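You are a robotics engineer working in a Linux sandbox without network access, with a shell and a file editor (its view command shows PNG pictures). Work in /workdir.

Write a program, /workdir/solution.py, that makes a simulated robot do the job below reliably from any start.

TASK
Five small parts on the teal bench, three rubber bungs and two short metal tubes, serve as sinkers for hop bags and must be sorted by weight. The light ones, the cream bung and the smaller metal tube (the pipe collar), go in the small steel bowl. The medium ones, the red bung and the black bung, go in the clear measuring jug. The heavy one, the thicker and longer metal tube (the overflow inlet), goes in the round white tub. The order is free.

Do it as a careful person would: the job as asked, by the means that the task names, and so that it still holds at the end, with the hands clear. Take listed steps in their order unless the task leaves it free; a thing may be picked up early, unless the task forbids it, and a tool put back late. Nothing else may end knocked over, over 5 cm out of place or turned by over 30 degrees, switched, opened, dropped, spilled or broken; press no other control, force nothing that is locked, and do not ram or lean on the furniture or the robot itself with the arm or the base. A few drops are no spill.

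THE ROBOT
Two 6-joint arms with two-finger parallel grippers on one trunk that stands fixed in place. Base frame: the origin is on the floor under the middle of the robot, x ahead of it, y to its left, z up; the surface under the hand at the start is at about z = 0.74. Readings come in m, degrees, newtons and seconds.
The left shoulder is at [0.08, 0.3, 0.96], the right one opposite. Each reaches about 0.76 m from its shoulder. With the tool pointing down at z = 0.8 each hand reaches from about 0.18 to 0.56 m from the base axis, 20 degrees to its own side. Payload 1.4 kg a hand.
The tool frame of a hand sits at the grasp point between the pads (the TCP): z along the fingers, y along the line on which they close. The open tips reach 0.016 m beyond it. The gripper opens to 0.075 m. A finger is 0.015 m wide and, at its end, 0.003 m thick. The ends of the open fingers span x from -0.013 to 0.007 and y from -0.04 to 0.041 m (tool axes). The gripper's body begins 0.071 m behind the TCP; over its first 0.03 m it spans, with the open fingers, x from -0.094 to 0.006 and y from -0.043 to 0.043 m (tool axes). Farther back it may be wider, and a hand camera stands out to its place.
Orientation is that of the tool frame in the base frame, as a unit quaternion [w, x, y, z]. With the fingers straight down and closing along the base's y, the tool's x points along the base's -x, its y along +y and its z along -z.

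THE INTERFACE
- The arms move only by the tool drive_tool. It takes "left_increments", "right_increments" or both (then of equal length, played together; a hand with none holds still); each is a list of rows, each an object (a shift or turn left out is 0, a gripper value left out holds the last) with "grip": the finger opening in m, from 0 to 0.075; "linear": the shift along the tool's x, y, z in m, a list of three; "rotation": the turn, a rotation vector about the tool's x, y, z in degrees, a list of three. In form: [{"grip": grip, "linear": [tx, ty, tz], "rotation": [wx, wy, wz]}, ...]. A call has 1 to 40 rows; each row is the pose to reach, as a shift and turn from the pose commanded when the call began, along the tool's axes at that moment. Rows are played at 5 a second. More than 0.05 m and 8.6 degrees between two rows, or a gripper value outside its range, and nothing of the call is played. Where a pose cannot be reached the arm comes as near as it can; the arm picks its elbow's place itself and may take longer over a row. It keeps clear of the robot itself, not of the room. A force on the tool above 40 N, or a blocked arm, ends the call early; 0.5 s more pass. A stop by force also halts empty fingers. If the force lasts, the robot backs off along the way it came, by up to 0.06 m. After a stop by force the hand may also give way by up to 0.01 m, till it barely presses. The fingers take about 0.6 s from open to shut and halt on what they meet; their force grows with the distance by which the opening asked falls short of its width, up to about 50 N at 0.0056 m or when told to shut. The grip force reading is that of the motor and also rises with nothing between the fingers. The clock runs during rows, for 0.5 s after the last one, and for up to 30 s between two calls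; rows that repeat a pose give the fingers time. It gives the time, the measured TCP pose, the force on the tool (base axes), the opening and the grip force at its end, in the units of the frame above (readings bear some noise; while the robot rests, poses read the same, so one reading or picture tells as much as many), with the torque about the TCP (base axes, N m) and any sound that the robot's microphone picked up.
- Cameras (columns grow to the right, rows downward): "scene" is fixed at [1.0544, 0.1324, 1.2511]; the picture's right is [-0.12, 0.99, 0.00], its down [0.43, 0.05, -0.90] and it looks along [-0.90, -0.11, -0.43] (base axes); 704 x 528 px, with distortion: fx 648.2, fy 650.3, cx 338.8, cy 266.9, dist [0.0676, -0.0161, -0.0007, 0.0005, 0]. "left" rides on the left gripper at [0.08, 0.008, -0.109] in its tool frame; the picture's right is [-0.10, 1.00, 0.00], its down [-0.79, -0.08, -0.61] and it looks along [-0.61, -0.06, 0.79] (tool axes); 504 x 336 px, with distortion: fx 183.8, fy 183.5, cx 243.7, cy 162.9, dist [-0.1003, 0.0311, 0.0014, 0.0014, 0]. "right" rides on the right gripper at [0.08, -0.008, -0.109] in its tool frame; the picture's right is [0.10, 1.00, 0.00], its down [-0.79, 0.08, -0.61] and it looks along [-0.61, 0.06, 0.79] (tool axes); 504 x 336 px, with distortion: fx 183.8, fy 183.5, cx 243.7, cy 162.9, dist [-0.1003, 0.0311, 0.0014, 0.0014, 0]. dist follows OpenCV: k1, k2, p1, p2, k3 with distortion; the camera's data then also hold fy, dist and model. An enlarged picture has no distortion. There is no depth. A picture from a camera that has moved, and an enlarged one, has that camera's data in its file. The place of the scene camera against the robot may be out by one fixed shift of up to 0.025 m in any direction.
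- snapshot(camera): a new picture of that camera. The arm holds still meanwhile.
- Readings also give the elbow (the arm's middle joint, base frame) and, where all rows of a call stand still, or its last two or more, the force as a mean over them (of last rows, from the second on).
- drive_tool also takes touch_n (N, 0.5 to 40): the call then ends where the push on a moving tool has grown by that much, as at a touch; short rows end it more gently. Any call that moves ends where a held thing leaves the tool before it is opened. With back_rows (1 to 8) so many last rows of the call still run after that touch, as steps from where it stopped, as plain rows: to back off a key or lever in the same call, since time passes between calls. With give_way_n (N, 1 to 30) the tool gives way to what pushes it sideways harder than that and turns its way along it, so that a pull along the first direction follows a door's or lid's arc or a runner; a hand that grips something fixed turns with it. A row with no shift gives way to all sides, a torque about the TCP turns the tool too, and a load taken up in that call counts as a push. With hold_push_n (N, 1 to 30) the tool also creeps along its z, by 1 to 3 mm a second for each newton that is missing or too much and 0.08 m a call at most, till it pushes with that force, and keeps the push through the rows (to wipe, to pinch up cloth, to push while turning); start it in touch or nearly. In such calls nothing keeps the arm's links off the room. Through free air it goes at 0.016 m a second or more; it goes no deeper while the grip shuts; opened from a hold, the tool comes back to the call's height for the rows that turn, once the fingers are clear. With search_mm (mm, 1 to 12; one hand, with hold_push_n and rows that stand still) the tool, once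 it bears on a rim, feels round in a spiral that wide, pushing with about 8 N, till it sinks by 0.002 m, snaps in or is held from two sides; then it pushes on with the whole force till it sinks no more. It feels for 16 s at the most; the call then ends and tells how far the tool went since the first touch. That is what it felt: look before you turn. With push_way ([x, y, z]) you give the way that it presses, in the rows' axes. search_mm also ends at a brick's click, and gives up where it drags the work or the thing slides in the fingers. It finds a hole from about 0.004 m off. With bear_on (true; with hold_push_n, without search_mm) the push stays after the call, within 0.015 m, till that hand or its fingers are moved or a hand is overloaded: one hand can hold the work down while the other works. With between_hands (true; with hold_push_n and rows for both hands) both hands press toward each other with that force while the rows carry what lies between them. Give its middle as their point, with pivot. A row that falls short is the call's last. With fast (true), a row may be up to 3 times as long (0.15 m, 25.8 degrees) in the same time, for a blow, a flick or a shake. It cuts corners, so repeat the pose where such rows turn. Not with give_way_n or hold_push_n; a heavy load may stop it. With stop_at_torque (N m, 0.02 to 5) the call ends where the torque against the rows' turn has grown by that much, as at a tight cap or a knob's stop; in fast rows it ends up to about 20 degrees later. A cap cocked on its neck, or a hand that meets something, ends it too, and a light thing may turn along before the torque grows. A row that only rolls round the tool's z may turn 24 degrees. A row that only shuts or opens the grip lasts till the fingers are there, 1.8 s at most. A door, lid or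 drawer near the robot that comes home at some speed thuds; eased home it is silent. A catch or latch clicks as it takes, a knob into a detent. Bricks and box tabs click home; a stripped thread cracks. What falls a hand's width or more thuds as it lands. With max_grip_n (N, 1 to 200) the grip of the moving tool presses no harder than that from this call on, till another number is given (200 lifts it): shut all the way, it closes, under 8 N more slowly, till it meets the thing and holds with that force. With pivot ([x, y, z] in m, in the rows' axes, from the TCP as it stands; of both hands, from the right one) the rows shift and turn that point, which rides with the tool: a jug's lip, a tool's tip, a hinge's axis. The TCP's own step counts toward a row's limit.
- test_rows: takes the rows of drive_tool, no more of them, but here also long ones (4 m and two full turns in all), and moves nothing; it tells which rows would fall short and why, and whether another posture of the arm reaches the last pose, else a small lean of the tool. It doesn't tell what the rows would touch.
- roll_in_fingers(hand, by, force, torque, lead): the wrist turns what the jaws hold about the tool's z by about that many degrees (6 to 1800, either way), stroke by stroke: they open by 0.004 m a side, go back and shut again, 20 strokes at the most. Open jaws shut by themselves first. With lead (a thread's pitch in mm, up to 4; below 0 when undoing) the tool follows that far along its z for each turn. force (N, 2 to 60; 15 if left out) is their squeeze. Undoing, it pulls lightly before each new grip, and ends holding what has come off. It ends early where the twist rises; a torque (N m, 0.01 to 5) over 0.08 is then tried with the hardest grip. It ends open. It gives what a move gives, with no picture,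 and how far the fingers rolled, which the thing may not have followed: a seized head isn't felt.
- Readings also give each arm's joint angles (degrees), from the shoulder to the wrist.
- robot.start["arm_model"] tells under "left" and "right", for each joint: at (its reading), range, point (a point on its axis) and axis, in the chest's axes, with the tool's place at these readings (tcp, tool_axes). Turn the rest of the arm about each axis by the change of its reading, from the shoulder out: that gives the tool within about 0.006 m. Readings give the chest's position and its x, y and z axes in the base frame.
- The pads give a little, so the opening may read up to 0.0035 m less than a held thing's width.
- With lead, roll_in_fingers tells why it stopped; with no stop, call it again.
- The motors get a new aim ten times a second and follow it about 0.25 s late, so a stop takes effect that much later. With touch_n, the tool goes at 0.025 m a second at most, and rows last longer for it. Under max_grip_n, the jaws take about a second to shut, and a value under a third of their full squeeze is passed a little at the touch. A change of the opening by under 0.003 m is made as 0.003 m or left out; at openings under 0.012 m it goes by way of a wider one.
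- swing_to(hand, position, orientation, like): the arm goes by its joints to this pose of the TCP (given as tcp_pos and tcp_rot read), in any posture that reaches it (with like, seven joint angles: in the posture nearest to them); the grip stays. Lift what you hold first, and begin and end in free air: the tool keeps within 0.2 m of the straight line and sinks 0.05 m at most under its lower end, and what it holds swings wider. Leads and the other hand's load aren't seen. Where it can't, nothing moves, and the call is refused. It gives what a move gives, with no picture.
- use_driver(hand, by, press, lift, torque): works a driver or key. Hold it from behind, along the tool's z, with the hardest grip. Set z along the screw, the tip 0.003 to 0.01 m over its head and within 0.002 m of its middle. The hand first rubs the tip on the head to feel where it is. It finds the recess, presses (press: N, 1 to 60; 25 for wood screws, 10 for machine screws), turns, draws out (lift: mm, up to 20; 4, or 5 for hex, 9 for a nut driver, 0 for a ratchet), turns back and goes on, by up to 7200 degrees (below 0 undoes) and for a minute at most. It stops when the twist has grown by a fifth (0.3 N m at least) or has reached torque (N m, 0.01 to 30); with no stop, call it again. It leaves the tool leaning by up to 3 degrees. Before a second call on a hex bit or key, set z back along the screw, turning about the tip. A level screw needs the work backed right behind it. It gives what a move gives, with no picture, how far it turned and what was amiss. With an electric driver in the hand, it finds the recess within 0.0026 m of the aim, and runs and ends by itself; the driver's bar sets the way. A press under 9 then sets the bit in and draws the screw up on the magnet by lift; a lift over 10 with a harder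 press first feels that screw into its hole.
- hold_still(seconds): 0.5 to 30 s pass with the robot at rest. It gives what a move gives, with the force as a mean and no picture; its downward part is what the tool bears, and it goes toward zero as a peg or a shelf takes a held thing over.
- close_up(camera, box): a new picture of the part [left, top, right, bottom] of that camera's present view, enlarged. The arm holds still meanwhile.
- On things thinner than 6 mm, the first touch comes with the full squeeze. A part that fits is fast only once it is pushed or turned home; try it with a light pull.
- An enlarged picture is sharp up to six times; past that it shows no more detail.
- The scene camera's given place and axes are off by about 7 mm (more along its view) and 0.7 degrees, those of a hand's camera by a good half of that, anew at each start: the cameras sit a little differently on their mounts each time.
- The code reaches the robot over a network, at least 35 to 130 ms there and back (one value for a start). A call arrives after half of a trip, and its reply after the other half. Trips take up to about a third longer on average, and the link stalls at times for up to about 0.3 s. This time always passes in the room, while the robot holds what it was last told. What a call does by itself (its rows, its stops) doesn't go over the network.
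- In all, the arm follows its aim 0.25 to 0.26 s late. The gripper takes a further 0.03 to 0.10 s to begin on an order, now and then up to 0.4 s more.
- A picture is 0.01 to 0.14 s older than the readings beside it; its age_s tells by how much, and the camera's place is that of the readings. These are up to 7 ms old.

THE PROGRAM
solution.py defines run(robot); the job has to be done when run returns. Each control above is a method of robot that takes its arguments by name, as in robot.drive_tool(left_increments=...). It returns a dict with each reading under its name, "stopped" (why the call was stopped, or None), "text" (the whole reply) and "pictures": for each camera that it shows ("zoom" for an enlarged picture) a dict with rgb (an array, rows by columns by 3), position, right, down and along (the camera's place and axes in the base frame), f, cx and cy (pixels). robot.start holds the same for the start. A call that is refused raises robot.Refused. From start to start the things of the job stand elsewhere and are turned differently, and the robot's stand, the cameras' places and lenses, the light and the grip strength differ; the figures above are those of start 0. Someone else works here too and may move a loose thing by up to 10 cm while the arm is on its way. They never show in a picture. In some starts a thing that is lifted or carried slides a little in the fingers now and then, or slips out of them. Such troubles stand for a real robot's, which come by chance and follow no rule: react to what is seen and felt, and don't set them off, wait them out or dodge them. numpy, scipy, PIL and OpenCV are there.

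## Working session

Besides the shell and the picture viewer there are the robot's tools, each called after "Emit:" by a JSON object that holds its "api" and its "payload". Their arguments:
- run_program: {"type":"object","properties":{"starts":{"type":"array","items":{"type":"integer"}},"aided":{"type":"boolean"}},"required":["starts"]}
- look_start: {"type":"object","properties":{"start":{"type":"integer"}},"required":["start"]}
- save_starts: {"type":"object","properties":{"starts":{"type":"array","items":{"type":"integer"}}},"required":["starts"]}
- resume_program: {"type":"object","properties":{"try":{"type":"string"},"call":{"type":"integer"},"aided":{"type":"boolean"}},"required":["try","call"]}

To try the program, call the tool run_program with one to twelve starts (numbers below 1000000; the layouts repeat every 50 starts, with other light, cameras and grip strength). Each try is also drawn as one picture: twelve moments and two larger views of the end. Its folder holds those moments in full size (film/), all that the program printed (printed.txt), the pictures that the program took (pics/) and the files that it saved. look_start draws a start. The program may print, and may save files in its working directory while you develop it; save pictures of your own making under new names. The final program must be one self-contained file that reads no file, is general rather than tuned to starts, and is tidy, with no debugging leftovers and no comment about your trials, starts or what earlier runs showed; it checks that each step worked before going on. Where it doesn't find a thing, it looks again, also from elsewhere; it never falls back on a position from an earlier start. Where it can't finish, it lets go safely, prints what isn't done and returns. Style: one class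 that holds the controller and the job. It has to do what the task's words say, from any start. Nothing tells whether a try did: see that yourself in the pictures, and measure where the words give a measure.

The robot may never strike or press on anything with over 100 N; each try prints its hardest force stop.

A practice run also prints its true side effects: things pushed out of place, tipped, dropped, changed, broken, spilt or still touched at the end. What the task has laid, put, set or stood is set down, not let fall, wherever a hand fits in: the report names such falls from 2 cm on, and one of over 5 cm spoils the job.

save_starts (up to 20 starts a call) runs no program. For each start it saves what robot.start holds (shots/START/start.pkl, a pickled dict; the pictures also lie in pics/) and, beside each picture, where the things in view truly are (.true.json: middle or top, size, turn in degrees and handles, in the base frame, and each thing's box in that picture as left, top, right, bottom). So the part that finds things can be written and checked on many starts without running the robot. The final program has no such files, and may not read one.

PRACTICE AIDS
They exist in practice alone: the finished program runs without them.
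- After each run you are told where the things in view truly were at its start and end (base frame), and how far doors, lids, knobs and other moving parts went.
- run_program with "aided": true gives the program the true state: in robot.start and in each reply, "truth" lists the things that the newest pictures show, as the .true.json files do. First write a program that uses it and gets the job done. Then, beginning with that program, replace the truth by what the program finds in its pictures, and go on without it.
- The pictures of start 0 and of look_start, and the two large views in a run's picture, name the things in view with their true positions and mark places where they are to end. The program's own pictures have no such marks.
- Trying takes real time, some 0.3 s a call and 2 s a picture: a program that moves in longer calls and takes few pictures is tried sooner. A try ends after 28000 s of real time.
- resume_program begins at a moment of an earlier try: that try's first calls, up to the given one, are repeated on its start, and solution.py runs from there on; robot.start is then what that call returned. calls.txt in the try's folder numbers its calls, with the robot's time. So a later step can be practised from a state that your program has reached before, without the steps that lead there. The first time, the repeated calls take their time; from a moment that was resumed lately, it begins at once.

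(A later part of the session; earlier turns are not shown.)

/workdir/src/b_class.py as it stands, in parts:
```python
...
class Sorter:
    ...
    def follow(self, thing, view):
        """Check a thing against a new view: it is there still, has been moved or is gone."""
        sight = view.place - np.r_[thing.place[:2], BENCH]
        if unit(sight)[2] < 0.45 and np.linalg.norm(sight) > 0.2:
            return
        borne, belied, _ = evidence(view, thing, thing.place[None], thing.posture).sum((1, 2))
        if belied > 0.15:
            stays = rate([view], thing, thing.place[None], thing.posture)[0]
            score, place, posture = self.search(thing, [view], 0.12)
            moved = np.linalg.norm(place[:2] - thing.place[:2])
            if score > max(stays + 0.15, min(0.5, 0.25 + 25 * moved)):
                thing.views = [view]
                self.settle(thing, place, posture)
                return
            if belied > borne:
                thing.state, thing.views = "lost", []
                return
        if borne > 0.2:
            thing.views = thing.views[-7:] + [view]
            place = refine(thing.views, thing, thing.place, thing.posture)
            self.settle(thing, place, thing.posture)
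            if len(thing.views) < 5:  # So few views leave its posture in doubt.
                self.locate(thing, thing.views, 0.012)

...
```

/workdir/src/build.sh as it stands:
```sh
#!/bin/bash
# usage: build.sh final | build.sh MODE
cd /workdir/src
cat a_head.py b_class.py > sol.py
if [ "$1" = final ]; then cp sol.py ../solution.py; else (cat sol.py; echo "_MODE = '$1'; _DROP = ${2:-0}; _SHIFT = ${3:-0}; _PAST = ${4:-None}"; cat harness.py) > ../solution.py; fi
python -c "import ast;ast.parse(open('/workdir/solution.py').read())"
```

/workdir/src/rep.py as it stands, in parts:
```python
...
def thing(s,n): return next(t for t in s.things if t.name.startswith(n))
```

```bash
cd /workdir; sed -n '421,$p' src/b_class.py
```

```text
            if score > 0.8 and not within:
                break
        return best

    def doubt(self, thing, places, posture):
        """What speaks against these places: an odd posture, or that the first survey already
        showed something else there."""
        odd = 0.05 * (posture != thing.postures[0])
        if thing.origin is None:
            return odd
        borne, bare, _ = sum(evidence(view, thing, places, posture).sum(-1)
                             for view in self.survey)
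        taken = (borne + 0.2) / (borne + bare + 0.2)
        for known in [thing, *self.parts]:
            if known.origin is not None:
                span = max(known.size[2], 2 * known.size[1])
                taken *= np.linalg.norm(places[:, :2] - known.origin, axis=1) > span
        return odd + 0.6 * taken

    def sight(self, arm, thing):
        """Look for a lost thing from above its last place."""
        distance, bearing = polar(arm, thing.place)
        for short, swing in ((0.03, 0), (0.09, 15 * arm.side), (0.0, -15 * arm.side)):
            spot = arm.foot[:2] + max(0.25, distance - short) * directions(bearing + swing)
            lookout = np.r_[spot, OVERHEAD + 0.02, bearing + swing, 10]
            self.travel(arm, self.within_reach(arm, lookout), OVERHEAD)
            self.look(arm)
            if thing.state == "found":
                return
        raise RuntimeError(f"the {thing.name} is not in sight")

    def tour(self, stride=1):
        """Take the hands round their lookouts, and yield the arm at each one."""
        for arm in sorted(self.arms, key=lambda arm: arm.side * self.pose(arm)[1]):
            self.park(self.other(arm))
            for lookout in self.lookouts(arm)[::stride]:
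                if self.attempt(self.travel, arm, lookout, OVERHEAD):
                    yield arm

    def look_for(self, things):
        """Look from ever new places till none of these things is lost."""
        tour = self.tour()
        while any(thing.state == "lost" for thing in things) and (arm := next(tour, None)):
            self.look(arm)

    # ------------------------------------------------------------ planning

    def bulk(self, arm, opening=None):
        """Points on the hand and its load, in the tool frame."""
        pieces = hand_pieces(self.opening(arm) if opening is None else opening)
        return np.concatenate(pieces + ([arm.load.points] if arm.load else []))

    def lowest(self, poses, bulk, margin, hollow=None, ignore=None):
        """How low each pose can be taken from above and keep the margin from all things.
        Vessels count as filled, but for the hollow one."""
        if len(poses) > 100:
            return np.concatenate([self.lowest(some, bulk, margin, hollow, ignore)
                                   for some in batches(poses, 100)])
        offsets = bulk @ tool_axes(poses).transpose(0, 2, 1)
        xy = poses[:, None, :2] + offsets[..., :2]
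        heights = np.where(xy[..., 0] < PLATFORM_FRONT + margin, PLATFORM_TOP + margin,
                           BENCH + FLOOR_GAP)
        for thing in self.things:
            if thing is ignore or thing.place is None or thing.state == "held":
                continue
            gaps = gap_to(thing, xy) - (0.1 if thing.state == "lost" and not thing.colours else 0)
            if thing.state == "sorted":
                gaps += margin - 0.001
            near = gaps < margin + (HANDLE_REACH - thing.size[1] if thing is self.jug else 0)
            radii = gaps[near] + thing.size[1]
            tops = np.full(len(radii), tallness(thing) + margin)
            if thing is self.jug:
                x, y = (xy[near] - thing.place[:2]).T
                bearings = np.rint(np.degrees(np.arctan2(y, x)) / 5).astype(int)
                angles = thing.handle[np.array([bearings, bearings + 36]) % 72]
                off_handle, off_spout = radii * np.sin(np.radians(np.minimum(90, angles)))
                tops *= ((gaps[near] < margin) | (off_handle < 0.012 + margin)
                         | ((off_spout < 0.02 + margin) & (radii < SPOUT_REACH + margin)))
            if thing is hollow:
                inside = radii + margin < thing.hollow[0][-1]
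                tops[inside] = np.interp(radii[inside] + margin, *thing.hollow) + FLOOR_GAP
            heights[near] = np.maximum(heights[near], BENCH + tops)
        return (heights - offsets[..., 2]).max(1)

    def clear_heights(self, poses, bulk):
        return self.lowest(poses, bulk, TRAVEL_MARGIN) + 0.015

    @staticmethod
    def within_reach(arm, pose):
        """The pose, leaned outward and drawn in as little as the arm needs to reach it."""
        bearing = polar(arm, pose)[1]
        changes = sorted(product(range(0, 45, 3), (0, 0.5, 1), (0, 0.03, 0.06, 0.1, 0.15)),
                         key=lambda change: np.dot(change, (1, 30, 500)))
        poses = pose + [(*-draw * directions(bearing), 0, swing * (bearing - pose[3]), lean)
                        for lean, swing, draw in changes]
        return poses[joints_for(arm, poses)[1].argmax()]

    def routes(self, arm, goal, cruise):
        """Arcs round the arm's foot to the goal, each as low as is clear; the best first."""
        start, bulk = self.pose(arm), self.bulk(arm)
        along = np.linspace(0, 1, 25)[:, None]
        ends = [np.r_[polar(arm, pose), pose[3:]] for pose in (start, goal)]
        routes = []
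        for bend, lean in product((0, -0.05, -0.1, -0.15, 0.05), (0, 15, 30)):
            arc = (1 - along) * ends[0] + along * ends[1]
            arc += np.sin(np.pi * along) * [bend, 0, 0, lean]
            path = np.c_[arm.foot[:2] + arc[:, :1] * directions(arc[:, 1]), 0 * along, arc[:, 2:]]
            steps = np.diff(path * [1, 1, 0, 0.001, 0.001], axis=0)
            way = np.r_[0, np.cumsum(np.linalg.norm(steps, axis=1))]
            ramps = np.minimum(start[2] + 2 * way, goal[2] + 2 * (way[-1] - way))
            heights = np.maximum(np.minimum(cruise, ramps), self.clear_heights(path, bulk))
            heights[[0, -1]] = np.maximum(heights[[0, -1]], [start[2], goal[2]])
            heights = (heights - 1.5 * np.abs(way - way[:, None])).max(1)
            path[:, 2] = np.minimum(np.maximum.accumulate(heights),
                                    np.maximum.accumulate(heights[::-1])[::-1])
            cost = way[-1] + 2 * path[:, 2].max() + abs(bend) + 0.002 * lean
            for vessel in self.vessels.values():
                if arm.load and vessel.name != arm.load.part.goal and vessel.place is not None:
                    cost += 8 * way[-1] * np.mean(gap_to(vessel, path[:, :2]) < 0.03)
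            routes.append((cost, np.r_[np.linspace(start, path[0], 5)[1:-1], path,
                                       np.linspace(path[-1], goal, 5)[1:]]))
        return [path for _, path in sorted(routes, key=lambda route: route[0])]

    def choose(self, arm, poses, hovers, openings, costs, earlier, ask):
        """The cheapest pose that the arm can come down to from its hover height, or None.
        An earlier choice is kept unless another is clearly better."""
        if earlier:
            costs = costs + np.minimum(1.5, np.abs(poses - earlier.pose) @ [60, 60, 0, 0.1, 0.1])
        feasible = np.flatnonzero(np.isfinite(costs))
        if not len(feasible):
            return None
        poses, tops = poses[feasible], poses[feasible]
        tops[:, 2] = hovers[feasible]
        costs = costs[feasible] + np.maximum(strain(arm, poses),
                                             strain(arm, tops + [0, 0, 0.01, 0, 0]))
        # Room to spare toward the robot's body is worth a little extra cost.
        tries = sorted((costs[k] - 400 * spare, k, spare)
                       for k, spare in product(np.flatnonzero(np.isfinite(costs)), (0.006, 0)))
        for _, k, spare in tries[:60]:
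            way_down = np.linspace(tops[k], poses[k] - [spare, 0, spare, 0, 0], 4)
            if not ask or self.allowed(arm, way_down):
                return SimpleNamespace(pose=poses[k], hover=tops[k], cost=costs[k],
                                       opening=openings[feasible[k]])
        return None

    def plan_grasp(self, arm, part, pitch, earlier=None, ask=True):
        """A grasp with room all round, near this pitch and near the arm's own heading."""
        bearing = polar(arm, part.place)[1]
        aim = solid(part, part.place[None], part.posture)[0][0]
        lying = part.posture == "lying"
        if lying:
            headings = part.place[2] + np.arange(-720, 720, 15 if part.postures is BUNG else 180)
        else:
            headings = np.arange(-165, 180, 15)
            aim[2] += part.size[2] / 2 * (part.posture == "upright")
        headings = headings[(np.abs(headings - bearing) < 110) & (np.abs(headings) < 170)]
        pitches = np.array([-25, -15, -8, 0, 10, 20, 30, 38, 44, 50, 55])
        options = []
        for heading, gap in product(headings, (0.013, 0.007)):
            width = np.ptp(skin(part)[:, :2] @ directions(heading + 90))
            opening = min(WIDE_OPEN, width + 2 * gap)
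            bulk = np.concatenate(hand_pieces(opening))
            poses = np.array([(0, 0, 0, heading, lean) for lean in pitches], float)
            axes = tool_axes(poses)
            poses[:, :3] = aim - axes @ [-0.003, 0, -0.005]
            sunk = np.maximum(0, BENCH + FLOOR_GAP - poses[:, 2] - (axes[:, 2] @ bulk.T).min(1))
            poses[:, :3] += axes[:, :, 2] * (sunk / axes[:, 2, 2])[:, None]
            room = sum(self.lowest(poses, bulk, margin, ignore=part) < poses[:, 2] + 1e-4
                       for margin in (0.0005, 0.003, 0.006, 0.010, 0.016))
            askew = np.sin(np.radians(2 * (heading - part.place[2]))) ** 2 * lying
            costs = (np.array([np.inf, 12, 5, 2, 0.7, 0])[room] + 2 * (gap < 0.01) + 8 * askew
                     + np.abs(pitches - pitch) / 30 + 0.2 * np.maximum(0, pitches - 40)
                     + abs(heading - bearing) / 90)
            hovers = np.maximum(poses[:, 2] + 0.05, self.clear_heights(poses, bulk))
            options.append((poses, hovers, np.full(len(poses), opening), costs))
        return self.choose(arm, *map(np.concatenate, zip(*options)), earlier, ask)

    def plan_release(self, arm, vessel, earlier=None):
        """The pose from which the load has the least way to fall into the vessel."""
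        load = arm.load
        opening = min(WIDE_OPEN, load.width + 0.009)
        bulk = self.bulk(arm, opening)
        shallow = vessel.size[2] < 0.06
        first = shallow and sum(part.goal == vessel.name and part.state != "sorted"
                                for part in self.parts) > 1
        bearing = polar(arm, vessel.place)[1]
        grid = np.array(list(product(
            np.arange(-0.024, 0.025, 0.012 if shallow else 0.004),
            np.arange(-0.028, 0.029, 0.004) if shallow else [0],
            15 * round(bearing / 15) + np.arange(-45, 46, 15), np.arange(0, 56, 5))))
        poses = np.c_[np.zeros((len(grid), 3)), grid[:, 2:]]
        axes = tool_axes(poses)
        spots = grid[:, :1] * directions(grid[:, 2]) + grid[:, 1:2] * directions(grid[:, 2] + 90)
        middles = axes @ load.points.mean(0)
        poses[:, :2] = vessel.place[:2] + spots - middles[:, :2]
        poses[:, 2] = self.lowest(poses, bulk, vessel.margin, hollow=vessel)
        cargo = poses[:, None, :3] + load.points @ axes.transpose(0, 2, 1)
        within = gap_to(vessel, cargo[..., :2]).max(1) < -0.003 - vessel.margin
        costs = (100 * (poses[:, 2] + middles[:, 2]) + np.abs(grid[:, 2] - bearing) / 90
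                 + np.abs(grid[:, 3] - load.pitch) / (20 if shallow else 100)
                 + 15 * np.linalg.norm(spots, axis=1)
                 + 150 * first * np.abs(np.abs(grid[:, 1]) - 0.016))
        costs[~within] = np.inf
        return self.choose(arm, poses, self.clear_heights(poses, bulk),
                           np.full(len(poses), opening), costs, earlier, True)

    def plan_rest(self, arm, wish, earlier=None):
        """A pose that sets the load down on free bench near the wished point."""
        load = arm.load
        opening = min(WIDE_OPEN, load.width + 0.012)
        bulk = self.bulk(arm, opening)
        spots = wish + np.mgrid[-0.12:0.121:0.02, -0.12:0.121:0.02].reshape(2, -1).T
        poses = np.array([(*spot, 0, polar(arm, spot)[1], load.pitch) for spot in spots])
        poses[:, 2] = self.lowest(poses, bulk, 0.01)
        points = np.dstack([spots[:, None] + 0.04 * directions(np.arange(0, 360, 30)),
                            np.full((len(spots), 12), BENCH)])
        bare = np.any([labels_at(view, project(view, points)) == TEAL for view in self.views], 0)
        cramped = self.lowest(poses, bulk, 0.03) > poses[:, 2] + 0.005
        costs = (200 * poses[:, 2] + 20 * np.linalg.norm(spots - wish, axis=1)
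                 + 3 * cramped + 20 * (1 - bare.mean(1)))
        return self.choose(arm, poses, self.clear_heights(poses, bulk) + 0.02,
                           np.full(len(poses), opening), costs, earlier, True)

    @staticmethod
    def reaching_pitch(arm, vessel):
        """The pitch at which the arm best reaches over the vessel, or None."""
        distance, bearing = polar(arm, vessel.place)
        spot = arm.foot[:2] + (distance - 0.005) * directions(bearing)
        poses = np.array([(*spot, BENCH + vessel.size[2] + 0.075, bearing, pitch)
                          for pitch in range(0, 56, 5)])
        costs = strain(arm, poses) + poses[:, 4] / 50
        return poses[costs.argmin(), 4] if np.isfinite(costs.min()) else None

    def choose_arm(self, part, vessel):
        """The arm for a part, its grasp and the pitch that suits the vessel."""
        options = []
        for arm in self.arms:
            need = self.reaching_pitch(arm, vessel)
            pitch = 15 if need is None or vessel is self.jug else max(need, 15)
            grasp = self.plan_grasp(arm, part, pitch, ask=False)
            if grasp:
                cost = grasp.cost + (20 if need is None else need / 20)
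                options.append((cost, arm, grasp, pitch))
        if not options:
            raise RuntimeError(f"no hand can get at the {part.name}")
        return min(options, key=lambda option: option[0])[1:]

    # ------------------------------------------------------------ the job

    def approach(self, arm, thing, planner):
        """Come down to the planner's pose, looking and planning anew at every stage."""
        plan, lowered, missed = None, False, np.inf
        for _ in range(8):
            view = self.look(arm)
            if thing and arm.load and not any(view is proof for proof in thing.views):
                self.look(self.other(arm))
            if thing and thing.state == "lost":
                if np.linalg.norm(thing.place[:2] - missed) < 0.005:
                    thing.state = "found"  # It was missed here before, and yet was there.
                else:
                    missed = thing.place[:2].copy()
                    self.sight(arm, thing)
            plan = planner(plan)
            if plan is None:
                raise RuntimeError(f"the {arm.name} hand finds no room")
            off = self.pose(arm) - plan.pose
            leeway = 0.015 if not lowered else 0.01 if arm.load else 0.006
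            astray = np.linalg.norm(off[:2]) > leeway or np.abs(off[3:]).max() > 4
            if lowered and not astray:
                return plan, off[2]
            lowered = not astray and self.pose(arm)[2] < plan.hover[2] + 0.03
            if not lowered:
                self.rise(arm)
            if not arm.load and abs(self.opening(arm) - plan.opening) > 0.003:
                self.grip(arm, plan.opening)
            if lowered:
                self.descend(arm, plan.pose)
            else:
                self.travel(arm, plan.hover)
        raise RuntimeError(f"the {arm.name} hand doesn't get to its place")

    def pick(self, arm, part, grasp, pitch):
        """Grasp the part, check by the opening that the fingers have it, and lift it."""
        self.park(self.other(arm))
        self.rise(arm)
        self.grip(arm, WIDE_OPEN)
        overhead = self.within_reach(arm, np.r_[grasp.hover[:2], max(OVERHEAD, grasp.hover[2]),
                                                grasp.hover[3:]])
        self.travel(arm, overhead, OVERHEAD)
        plan, above = self.approach(arm, part, lambda old: self.plan_grasp(arm, part, pitch, old))
        if above > 0.006:
            raise RuntimeError(f"something keeps the hand off the {part.name}")
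        self.grip(arm, 0)
        (tcp,), (tool,) = true_tool(arm, self.joints(arm), arm.errors)
        points = (skin(part) - tcp) @ tool
        points[:, 1] -= points[:, 1].mean()
        width = np.ptp(points[:, 1])
        if not 0.6 * width < self.opening(arm) < width + 0.006:
            self.grip(arm, plan.opening)
            part.state, part.views = "lost", []
            raise RuntimeError(f"the fingers missed the {part.name}")
        arm.load = SimpleNamespace(part=part, points=points, width=width, pitch=plan.pose[4],
                                   heading=plan.pose[3])
        part.state = "held"
        self.rise(arm, 0.04)

    def unload(self, arm, state):
        """Note that the load has left the hand, and where."""
        part = arm.load.part
        yaw = part.place[2] + self.pose(arm)[3] - arm.load.heading
        part.state, part.place, part.views = state, np.r_[self.load_middle(arm)[:2], yaw], []
        arm.load = None
        return part

    def let_go(self, arm, opening, state):
        self.unload(arm, state)
        self.grip(arm, opening)
        self.rise(arm, 0.04)

    def put_in(self, arm, vessel):
        """Lower the load as far into the vessel as the hand fits, let go and look."""
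        part = arm.load.part
        plan, above = self.approach(arm, vessel, lambda old: self.plan_release(arm, vessel, old))
        if above > 0.035 or self.load_middle(arm)[2] > BENCH + vessel.size[2] + 0.005:
            vessel.state, vessel.views = "lost", []
            raise RuntimeError(f"something keeps the hand out of the {vessel.name}")
        self.grip(arm, 0)
        self.let_go(arm, plan.opening, "sorted")
        self.check_sorted(part, [self.look(arm)], 0.15)

    def put_down(self, arm, wish):
        """Set the load on free bench near the wished point."""
        plan, _ = self.approach(arm, None, lambda old: self.plan_rest(arm, wish, old))
        self.let_go(arm, plan.opening, "lost")
        self.look(arm)

    def put_down_here(self, arm):
        """The last resort: lower the load onto whatever is under it."""
        goal = self.pose(arm)
        goal[2] = self.lowest(goal[None], self.bulk(arm), 0)[0]
        self.descend(arm, goal)
        self.let_go(arm, min(WIDE_OPEN, arm.load.width + 0.012), "lost")

    def free_hands(self):
        """Set what a hand still holds back down, and take the hands up."""
        for arm in self.arms:
            self.rise(arm)
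            if arm.load:
                self.put_down(arm, arm.load.part.place[:2])

    def sort(self, part):
        """One try to get a part into its vessel, or else to where the other arm can take it."""
        vessel = self.vessels[part.goal]
        self.free_hands()
        self.look_for([part, *self.vessels.values()])
        if vessel.state == "lost":
            raise RuntimeError(f"the {vessel.name} is nowhere to be seen")
        if part.state == "lost":
            if part.place is None or gap_to(vessel, part.place[:2]) > 0:
                raise RuntimeError(f"the {part.name} is nowhere to be seen")
            print(f"The {part.name} left the hand over the {vessel.name} and isn't on the bench.")
            part.state = "sorted"
            return
        arm, grasp, pitch = self.choose_arm(part, vessel)
        self.pick(arm, part, grasp, pitch)
        if self.reaching_pitch(arm, vessel) is None:
            self.put_down(arm, np.array(BETWEEN_ARMS))
        else:
            self.put_in(arm, vessel)

    def check_sorted(self, part, views, within):
        """A part that these views show on the bench has to be sorted again."""
        if self.locate(part, views, within, 0.65):
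            raise RuntimeError(f"the {part.name} lies outside the {part.goal}")

    def inspect(self):
        """Look the bench over once more: no part may be left on it."""
        views = [self.look(arm) for arm in self.tour(2)]
        for part in self.parts:
            self.check_sorted(part, views, None)

    def attempt(self, step, *arguments):
        """Run a step and tell whether it worked."""
        try:
            step(*arguments)
            return True
        except (RuntimeError, self.robot.Refused) as setback:
            print(f"Setback: {setback}.")
            return False

    def unsorted(self):
        return [part for part in self.parts if part.state != "sorted"]

    def work(self):
        """Sort all parts, with a few tries for each, and end with the hands empty and clear."""
        self.calibrate()
        for _ in range(3):
            for part in self.unsorted():
                for _ in range(3):
                    if part.state != "sorted":
                        self.attempt(self.sort, part)
            if not self.unsorted() and self.attempt(self.inspect):
                break
        self.attempt(self.free_hands)
        for arm in self.arms:
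            if arm.load:
                self.attempt(self.put_down_here, arm)
            self.attempt(self.park, arm)
        for part in self.unsorted():
            print(f"Not done: the {part.name} is not in the {part.goal}.")


def run(robot):
    Sorter(robot).work()
```

```bash
cd /workdir; cat src/harness.py | head -150; ls runs | tail -30; for d in runs/025_*; do echo $d $(grep -c FREE $d/trace.txt) $(grep -c -i "look" $d/trace.txt); done
```

```text
# ======================= DEV HARNESS =======================
import pickle as _pickle, time as _time, traceback as _tb
np.set_printoptions(suppress=True, precision=3, linewidth=200)
_NAMES = {'pipe collar': 'pipe collar', 'overflow inlet': 'overflow inlet', 'weighing bowl': 'steel bowl', 'measuring jug': 'measuring jug', 'grist tub': 'white tub'}
def _truth_update(T, r):
    for o in r.get('truth', []):
        n = _NAMES.get(o['name'])
        if o['name'] == 'rubber bung':
            n = {36: 'cream bung', 42: 'red bung', 48: 'black bung'}.get(round(max(o['size']) * 1000))
        if n: T[n] = o
class _Spy:
    def __init__(s, robot):
        s.robot = robot; s.start = robot.start; s.Refused = robot.Refused; s.log = [('start', {}, robot.start)]; s.T = {}; s.out = []; s.clock = 0; s.sorter = None; s.rng = np.random.default_rng()
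        _truth_update(s.T, robot.start)
    def say(s, *a):
        s.out.append(f'[{len(s.log)-1:3d} t={s.clock:6.1f}] ' + ' '.join(str(x) for x in a))
    def inject(s, name, kw):
        if name != 'drive_tool' or not _DROP or s.sorter is None: return kw
        for a in s.sorter.arms:
            key = a.name + '_increments'
            if a.load and key in kw and 'linear' in kw[key][0] and len(kw[key]) > 3:
                p = a.load.part
                if not hasattr(p, '_drop'): p._drop = int(s.rng.choice([2, 2, 2, 2])) if s.rng.random() < _DROP else 0
                p._drop -= 1
                if p._drop == 0:
                    m = int(s.rng.integers(max(2, int(0.25 * len(kw[key]))), max(3, int(0.7 * len(kw[key])))))
                    rows = [dict(r) for r in kw[key][:m]]
                    rows += [dict(rows[-1])]
                    rows[-2]['grip'] = min(0.075, a.load.width + 0.012)
                    r = s.robot.drive_tool(**{key: rows}); s.say('   INJECTED DROP', p.name, r[a.name + '_tcp_pos'], r['stopped'], [l for l in r['text'].split('\n') if 'sound' in l.lower() or 'heard' in l.lower()])
                    return {key: [dict(grip=0.0)] * 3}
        return kw
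    def __getattr__(s, name):
        def call(**kw):
            kw = s.inject(name, kw)
            r = getattr(s.robot, name)(**kw); s.log.append((name, kw, r)); s.clock = r.get('clock', s.clock)
            old = dict(s.T); _truth_update(s.T, r)
            for n in old:
                d = np.array(s.T[n]['centre']) - old[n]['centre']
                held = [a for a in s.sorter.arms if a.load and a.load.part.name == n] if getattr(s, 'sorter', None) else []
                if held and held[0].name + '_tcp_pos' in r:
                    w, x, y, z = r[held[0].name + '_tcp_rot']; R = Rotation.from_quat([x, y, z, w]).as_matrix()
                    s.sorter.reading = r
                    (tcp,), (R,) = true_tool(held[0], s.sorter.joints(held[0]), held[0].errors)
                    e = (np.array(s.T[n]['centre']) - tcp) @ R - held[0].load.points.mean(0)
                    prev = getattr(held[0].load, '_e', None)
                    if prev is None or np.linalg.norm(e - prev) > 0.003:
                        held[0].load._e = e; s.say('      in hand', n, (1000 * e).round(), 'w', r[held[0].name + '_gripper_width'], s.T[n]['centre'], s.T[n].get('tilt'))
                elif np.linalg.norm(d) > 0.002: s.say('      truth', n, old[n]['centre'], '->', s.T[n]['centre'], s.T[n].get('yaw'), s.T[n].get('tilt'))
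            if name == 'test_rows' and 'fall short' in r['text']: s.say('   test_rows:', r['text'][:160].replace('\n', ' '))
            if r.get('stopped'): s.say('   STOPPED:', r['stopped'][:70])
            snd = [l for l in r.get('text', '').split('\n') if 'sound' in l.lower() or 'heard' in l.lower()]
            if snd: s.say('   SOUND:', snd)
            return r
        return call
def _trace(spy):
    def wrap(name, after):
        f = getattr(Sorter, name)
        def g(self, *a, **k):
            t = _time.process_time()
            try: r = f(self, *a, **k)
            except Exception as e:
                if name in ('sort', 'inspect'): spy.say('!!', name, repr(e))
                raise
            m = after(self, r, *a, **k)
            if m is not None: spy.say(name, m, f'({_time.process_time()-t:.1f}s)')
            return r
        setattr(Sorter, name, g)
    def things(self):
        o = []
        for t in self.things:
            if t.state in ('found', 'lost'):
                e = ''
                if t.place is not None and t.name in spy.T and t.state == 'found':
                    c = np.array(spy.T[t.name]['centre'][:2])
                    if t is self.jug: c = c + 0.0145 * directions(spy.T[t.name]['yaw'] + _JUGYAW)
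                    e = '%+.0f,%+.0f' % tuple(1000 * (t.place[:2] - c))
                o.append(t.name.split()[0][:5] + ('?' if t.state == 'lost' else '*' if t.views and t.views[-1] is self._last else '.') + e)
        return ' '.join(o)
    def looked(self, view, arm):
        self._last = view
        p, a = true_camera(arm, view.joints[None], arm.errors)
        return f"{arm.name[0]} {self.pose(arm)} stray {1000*np.linalg.norm(view.place-p[0]):.1f}mm {np.degrees(np.linalg.norm(turn_between(view.axes,a[0]))):.2f} {'tied' if view is self.views[-1] else 'FREE'} | {things(self)}"
    def calibrated(self, r):
        self._last = None
        return ' '.join(f'{a.name} tips {len(a.tips)} dq {np.degrees(a.errors[:6]).round(1)} mount {(1000*a.errors[11:14]).round(1)}' for a in self.arms) + '\n   ' + things(self) + '\n   ' + ' '.join(f'{t.name}{t.place}' for t in self.things)
    wrap('look', looked); wrap('calibrate', calibrated)
    plan = lambda self, r, *a, **k: None if k.get('ask') is False else (f'{r.pose} hover {r.hover[2]:.3f} open {r.opening:.3f} cost {r.cost:.1f}' if r else 'NONE')
    wrap('plan_grasp', plan); wrap('plan_release', plan); wrap('plan_rest', plan)
    wrap('choose_arm', lambda self, r, part, v: f'=== {part.name} {part.place} {part.posture} {r[0].name} pitch {r[2]}')
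    wrap('descend', lambda self, r, arm, goal: f'off {((self.pose(arm)-goal)*[1000,1000,1000,1,1]).round(1)} F {self.reading[arm.name+"_force"]} elbow {self.reading[arm.name+"_joint angles"][3]}')
    wrap('grip', lambda self, r, arm, o: f"{o:.3f} -> {self.opening(arm)} {self.reading[arm.name+'_gripper_force']}N")
    wrap('search', lambda self, r, thing, views, within: f'{thing.name} views {len(views)} within {within} score {r[0]:.2f} {r[1]} {r[2]}')
    wrap('sort', lambda *a: None); wrap('inspect', lambda *a: 'ok')
    release = Sorter.plan_release
    def shifted(self, arm, vessel, earlier=None):
        if _SHIFT and earlier is None and not hasattr(vessel, '_shifted') and (vessel is self.jug or spy.rng.random() < 0.7):
            vessel._shifted = True
            for _ in range(200):
                d = spy.rng.uniform(0.04, 0.1) * directions(spy.rng.uniform(0, 360)); xy = vessel.place[:2] + d
                if 0.36 < xy[0] < max(0.56, vessel.place[0]) and all(gap_to(o, xy) > vessel.size[1] + 0.005 for o in self.things if o is not vessel and o.state == 'found'):
                    self.settle(vessel, np.r_[xy, 0], 'upright') if vessel is not self.jug else None
                    vessel.place = np.r_[xy, 0]; vessel.views = []
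                    spy.say('   INJECTED SHIFT', vessel.name, d); break
        return release(self, arm, vessel, earlier)
    Sorter.plan_release = shifted
_JUGYAW = 180
def _past(spy, run, upto):
    g = {}; exec(open(f'/workdir/runs/{run}/solution.py').read().split("\n_MODE = ")[0], g)
    log = _pickle.load(open(f'/workdir/runs/{run}/log.pkl', 'rb'))[:upto + 1]
    class Stop(BaseException): pass
    class R:
        Refused = spy.Refused; start = log[0][2]; i = 0
        def __getattr__(s, name):
            def call(**kw):
                s.i += 1
                if s.i > upto: raise Stop
                assert log[s.i][0] == name; _truth_update(spy.T, log[s.i][2])
                return log[s.i][2]
            return call
    old = g['Sorter'](R())
    try: old.work()
    except Stop: pass
    new = Sorter.__new__(Sorter); new.__dict__.update(old.__dict__); new.robot = spy; new.calibrate = lambda: None
    for p in new.parts: p.postures = PARTS[p.name]['postures']
    return new
def run(robot):
    spy = _Spy(robot); _trace(spy); t = _time.process_time()
    try:
        s = spy.sorter = _past(spy, *_PAST) if _PAST else Sorter(spy)
        getattr(s, _MODE)()
    except Exception:
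        spy.say(_tb.format_exc()); print(_tb.format_exc()[-600:])
    spy.say('cpu', _time.process_time() - t)
    print('calls', len(spy.log), 'clock', spy.clock, 'cpu %.0f' % (_time.process_time() - t))
    _pickle.dump(spy.log, open('log.pkl', 'wb')); open('trace.txt', 'w').write('\n'.join(spy.out) + '\n')
019_start100
019_start102
019_start104
019_start106
019_start108
019_start110
019_start112
019_start114
020_start117
020_start119
020_start121
020_start124
020_start127
020_start152
020_start156
020_start158
021_start121
022_start156
023_start156
024_start121
025_start200
025_start204
025_start206
025_start208
025_start213
025_start215
025_start216
025_start220
025_start223
025_start226
runs/025_start200 2 48
runs/025_start204 0 48
runs/025_start206 1 46
runs/025_start208 6 44
runs/025_start213 5 46
runs/025_start215 0 44
runs/025_start216 0 45
runs/025_start220 4 52
runs/025_start223 1 50
runs/025_start226 2 49
```

```bash
cd /workdir; grep -h FREE runs/025_*/trace.txt | cut -c1-220; sed -n '/215 t/,+25p' runs/025_start220/trace.txt | cut -c1-220 | head -50
```

```text
[219 t= 246.5] look l [  0.532   0.055   0.864 -30.084  34.994] stray 0.4mm 0.06 FREE | white*+1,-4 steel.-1,+2 measu*+1,+1 red.-1,-3 (0.3s)
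[243 t= 271.0] look l [ 0.193 -0.089  0.764 -0.011 -0.131] stray 0.0mm 0.00 FREE | white.+2,-4 steel.-1,+2 measu.+1,+0 red.-1,-4 (0.3s)
[235 t= 277.6] look l [ 0.187 -0.086  0.764 -0.166  0.065] stray 0.0mm 0.00 FREE | white.+2,-4 steel.+1,+2 measu.+2,-0 red.+0,-1 (0.3s)
[198 t= 225.7] look l [  0.567   0.052   0.957 -29.708  40.062] stray 0.3mm 0.13 FREE | white*+0,-3 steel.+0,+1 measu*+1,-1 red.+0,-0 (0.3s)
[209 t= 235.2] look l [  0.57    0.053   0.866 -30.176  39.745] stray 0.8mm 0.09 FREE | white*+0,-3 steel.+0,+1 measu*+1,-1 red.+0,-0 (0.3s)
[214 t= 240.3] look l [  0.571   0.053   0.922 -30.109  39.239] stray 0.3mm 0.12 FREE | white*+0,-4 steel.+0,+1 measu*+1,+0 red.+0,-0 (0.3s)
[244 t= 271.5] look l [  0.57    0.051   0.96  -29.925  40.678] stray 0.0mm 0.00 FREE | white*+1,-4 steel.+0,+1 measu*+2,-1 (0.3s)
[255 t= 281.0] look l [  0.574   0.052   0.863 -30.03   40.121] stray 0.7mm 0.11 FREE | white*+2,-5 steel.+0,+1 measu*+2,-1 (0.3s)
[260 t= 286.1] look l [  0.574   0.052   0.922 -30.116  38.76 ] stray 0.3mm 0.12 FREE | white*+2,-6 steel.+0,+1 measu*+0,+0 (0.4s)
[198 t= 228.8] look l [  0.612   0.093   0.962 -15.511  50.341] stray 0.0mm 0.00 FREE | white.+1,-4 steel.+1,+1 measu.+2,-2 red.+0,-1 (0.2s)
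[218 t= 247.0] look l [  0.615   0.094   0.872 -15.069  50.03 ] stray 1.0mm 0.20 FREE | white.+0,-4 steel.+1,+1 measu.+2,-2 red.+0,-1 (0.3s)
[224 t= 252.7] look l [  0.615   0.095   0.938 -15.012  50.68 ] stray 0.0mm 0.00 FREE | white.-0,-3 steel.+1,+1 measu.-0,-1 red.+0,-1 (0.2s)
[251 t= 280.2] look l [  0.606   0.094   0.957 -15.163  45.198] stray 0.5mm 0.18 FREE | white.+1,-3 steel.+1,+1 measu*+0,-1 (0.3s)
[267 t= 295.1] look l [  0.609   0.097   0.921 -15.029  44.327] stray 0.8mm 0.20 FREE | white.+2,-2 steel.+1,+1 measu.-2,+0 (0.3s)
[196 t= 227.2] look l [  0.595   0.034   0.961 -29.98   54.782] stray 0.0mm 0.00 FREE | white*+3,-2 steel.+4,+1 measu.+3,-0 red.+2,-1 (0.2s)
[209 t= 238.1] look l [  0.601   0.036   0.876 -29.996  54.918] stray 0.8mm 0.18 FREE | white.+3,-2 steel.+4,+1 measu.+3,-0 red.+2,-1 (0.3s)
[215 t= 243.7] look l [  0.601   0.035   0.918 -30.147  54.023] stray 0.0mm 0.00 FREE | white? steel.+4,+1 measu? red.+2,-1 (0.4s)
[255 t= 286.6] look r [ 0.598  0.041  0.956 29.68  55.001] stray 0.0mm 0.00 FREE | white.+5,-4 steel*+4,+1 measu.+6,-3 (0.3s)
[203 t= 232.3] look l [  0.627   0.077   0.964 -15.213  55.451] stray 0.7mm 0.24 FREE | white.+3,-3 steel.+2,+1 measu.+3,-1 red.+2,-1 (0.3s)
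[208 t= 246.0] look l [  0.6     0.025   0.967 -30.209  50.915] stray 0.0mm 0.00 FREE | white*+2,-2 steel.+0,+2 measu.+2,-0 red.+2,+0 (0.2s)
[225 t= 261.2] look l [  0.605   0.026   0.92  -29.849  49.418] stray 0.6mm 0.16 FREE | white*+2,-2 steel.+0,+2 measu.+1,+1 red.+2,+0 (0.3s)
[215 t= 243.7] search white tub views 1 within 0.12 score 0.47 [ 0.559 -0.243  0.   ] upright (0.0s)
[215 t= 243.7] search measuring jug views 1 within 0.12 score 0.14 [0.596 0.038 0.   ] upright (0.1s)
[215 t= 243.7] look l [  0.601   0.035   0.918 -30.147  54.023] stray 0.0mm 0.00 FREE | white? steel.+4,+1 measu? red.+2,-1 (0.4s)
[215 t= 243.7] search black bung views 1 within 0.15 score -inf [0.605 0.033 0.004] upright (0.0s)
[219 t= 249.2] search white tub views 1 within 0.12 score 0.71 [ 0.56  -0.234  0.   ] upright (0.1s)
[219 t= 249.2] search measuring jug views 1 within 0.12 score 0.65 [0.592 0.038 0.   ] upright (0.0s)
[219 t= 249.2] look l [ 0.364  0.298  0.954 -0.497  0.914] stray 0.8mm 0.31 tied | white*+5,-6 steel*+4,+1 measu*+7,-4 red*+2,-1 (0.9s)
[219 t= 249.2] choose_arm === red bung [ 0.294 -0.061  0.   ] upright right pitch 15 (0.6s)
[222 t= 254.5] grip 0.075 -> 0.075 0.1N (0.0s)
[225 t= 259.0] search white tub views 2 within 0.012 score 0.75 [ 0.559 -0.231  0.   ] upright (0.0s)
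[225 t= 259.0] look r [ 0.291 -0.066  0.929 44.851  9.889] stray 0.9mm 0.04 tied | white*+4,-3 steel.+4,+1 measu.+7,-4 red*+2,-1 (0.5s)
[226 t= 259.0] plan_grasp [ 0.292 -0.062  0.763 45.    10.   ] hover 0.822 open 0.067 cost 0.2 (0.3s)
[227 t= 261.3] grip 0.067 -> 0.067 0.1N (0.0s)
[229 t= 263.3]       truth red bung [0.292, -0.06, 0.754] -> [0.297, -0.139, 0.754] 70.0 0
[230 t= 263.3]       truth red bung [0.297, -0.139, 0.754] -> [0.297, -0.148, 0.754] 70.0 0
[230 t= 263.3] search white tub views 3 within 0.012 score 0.76 [ 0.559 -0.23   0.   ] upright (0.0s)
[230 t= 263.3] search red bung views 1 within 0.12 score 0.79 [ 0.297 -0.125  0.   ] upright (0.1s)
[230 t= 263.3] look r [ 0.295 -0.059  0.825 44.92  10.703] stray 0.8mm 0.06 tied | white*+4,-2 steel.+4,+1 measu.+7,-4 red*+0,+23 (0.6s)
[231 t= 263.3] plan_grasp [ 0.296 -0.126  0.763 30.    10.   ] hover 0.822 open 0.068 cost 1.7 (0.2s)
[234 t= 265.9] search white tub views 4 within 0.012 score 0.68 [ 0.559 -0.231  0.   ] upright (0.0s)
[234 t= 265.9] search red bung views 1 within 0.12 score 0.81 [ 0.299 -0.148  0.   ] upright (0.1s)
[234 t= 265.9] look r [ 0.292 -0.128  0.817 30.868  8.543] stray 0.4mm 0.26 tied | white*+4,-3 steel.+4,+1 measu.+7,-4 red*+2,+0 (0.6s)
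[235 t= 265.9] plan_grasp [ 0.297 -0.149  0.763 30.    10.   ] hover 0.822 open 0.068 cost 1.6 (0.2s)
[238 t= 268.0] search red bung views 2 within 0.012 score 0.89 [ 0.299 -0.148  0.   ] upright (0.1s)
[238 t= 268.0] look r [ 0.297 -0.149  0.821 29.355 10.128] stray 0.4mm 0.23 tied | white*+5,-4 steel.+4,+1 measu.+7,-4 red*+2,+0 (0.5s)
[239 t= 268.0] plan_grasp [ 0.297 -0.149  0.763 30.    10.   ] hover 0.822 open 0.068 cost 0.2 (0.2s)
```

```bash
cd /workdir; cp src/b_class.py dev/b_class_025.py; python - <<'E'
p='src/b_class.py'
s=open(p).read()
old='''        if belied > 0.15:
            stays = '''
new='''        if belied > 0.15:
            if view is not self.views[-1] and not thing.colours:
                return  # A view with too little bench to be tied can't tell that a vessel left.
            stays = '''
assert s.count(old)==1
open(p,'w').write(s.replace(old,new))
E
awk 'length>99' src/a_head.py src/b_class.py; src/build.sh work 0 1; cat src/ev_events.sh
```

```text
#!/bin/bash
# brief events of runs
for d in "$@"; do echo "--- $d"; grep -E "!!|SOUND|STOPPED|FREE|test_rows|Traceback" $d/trace.txt | cut -c1-150 | head -${N:-12}; python /workdir/src/moves.py $d; done
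```

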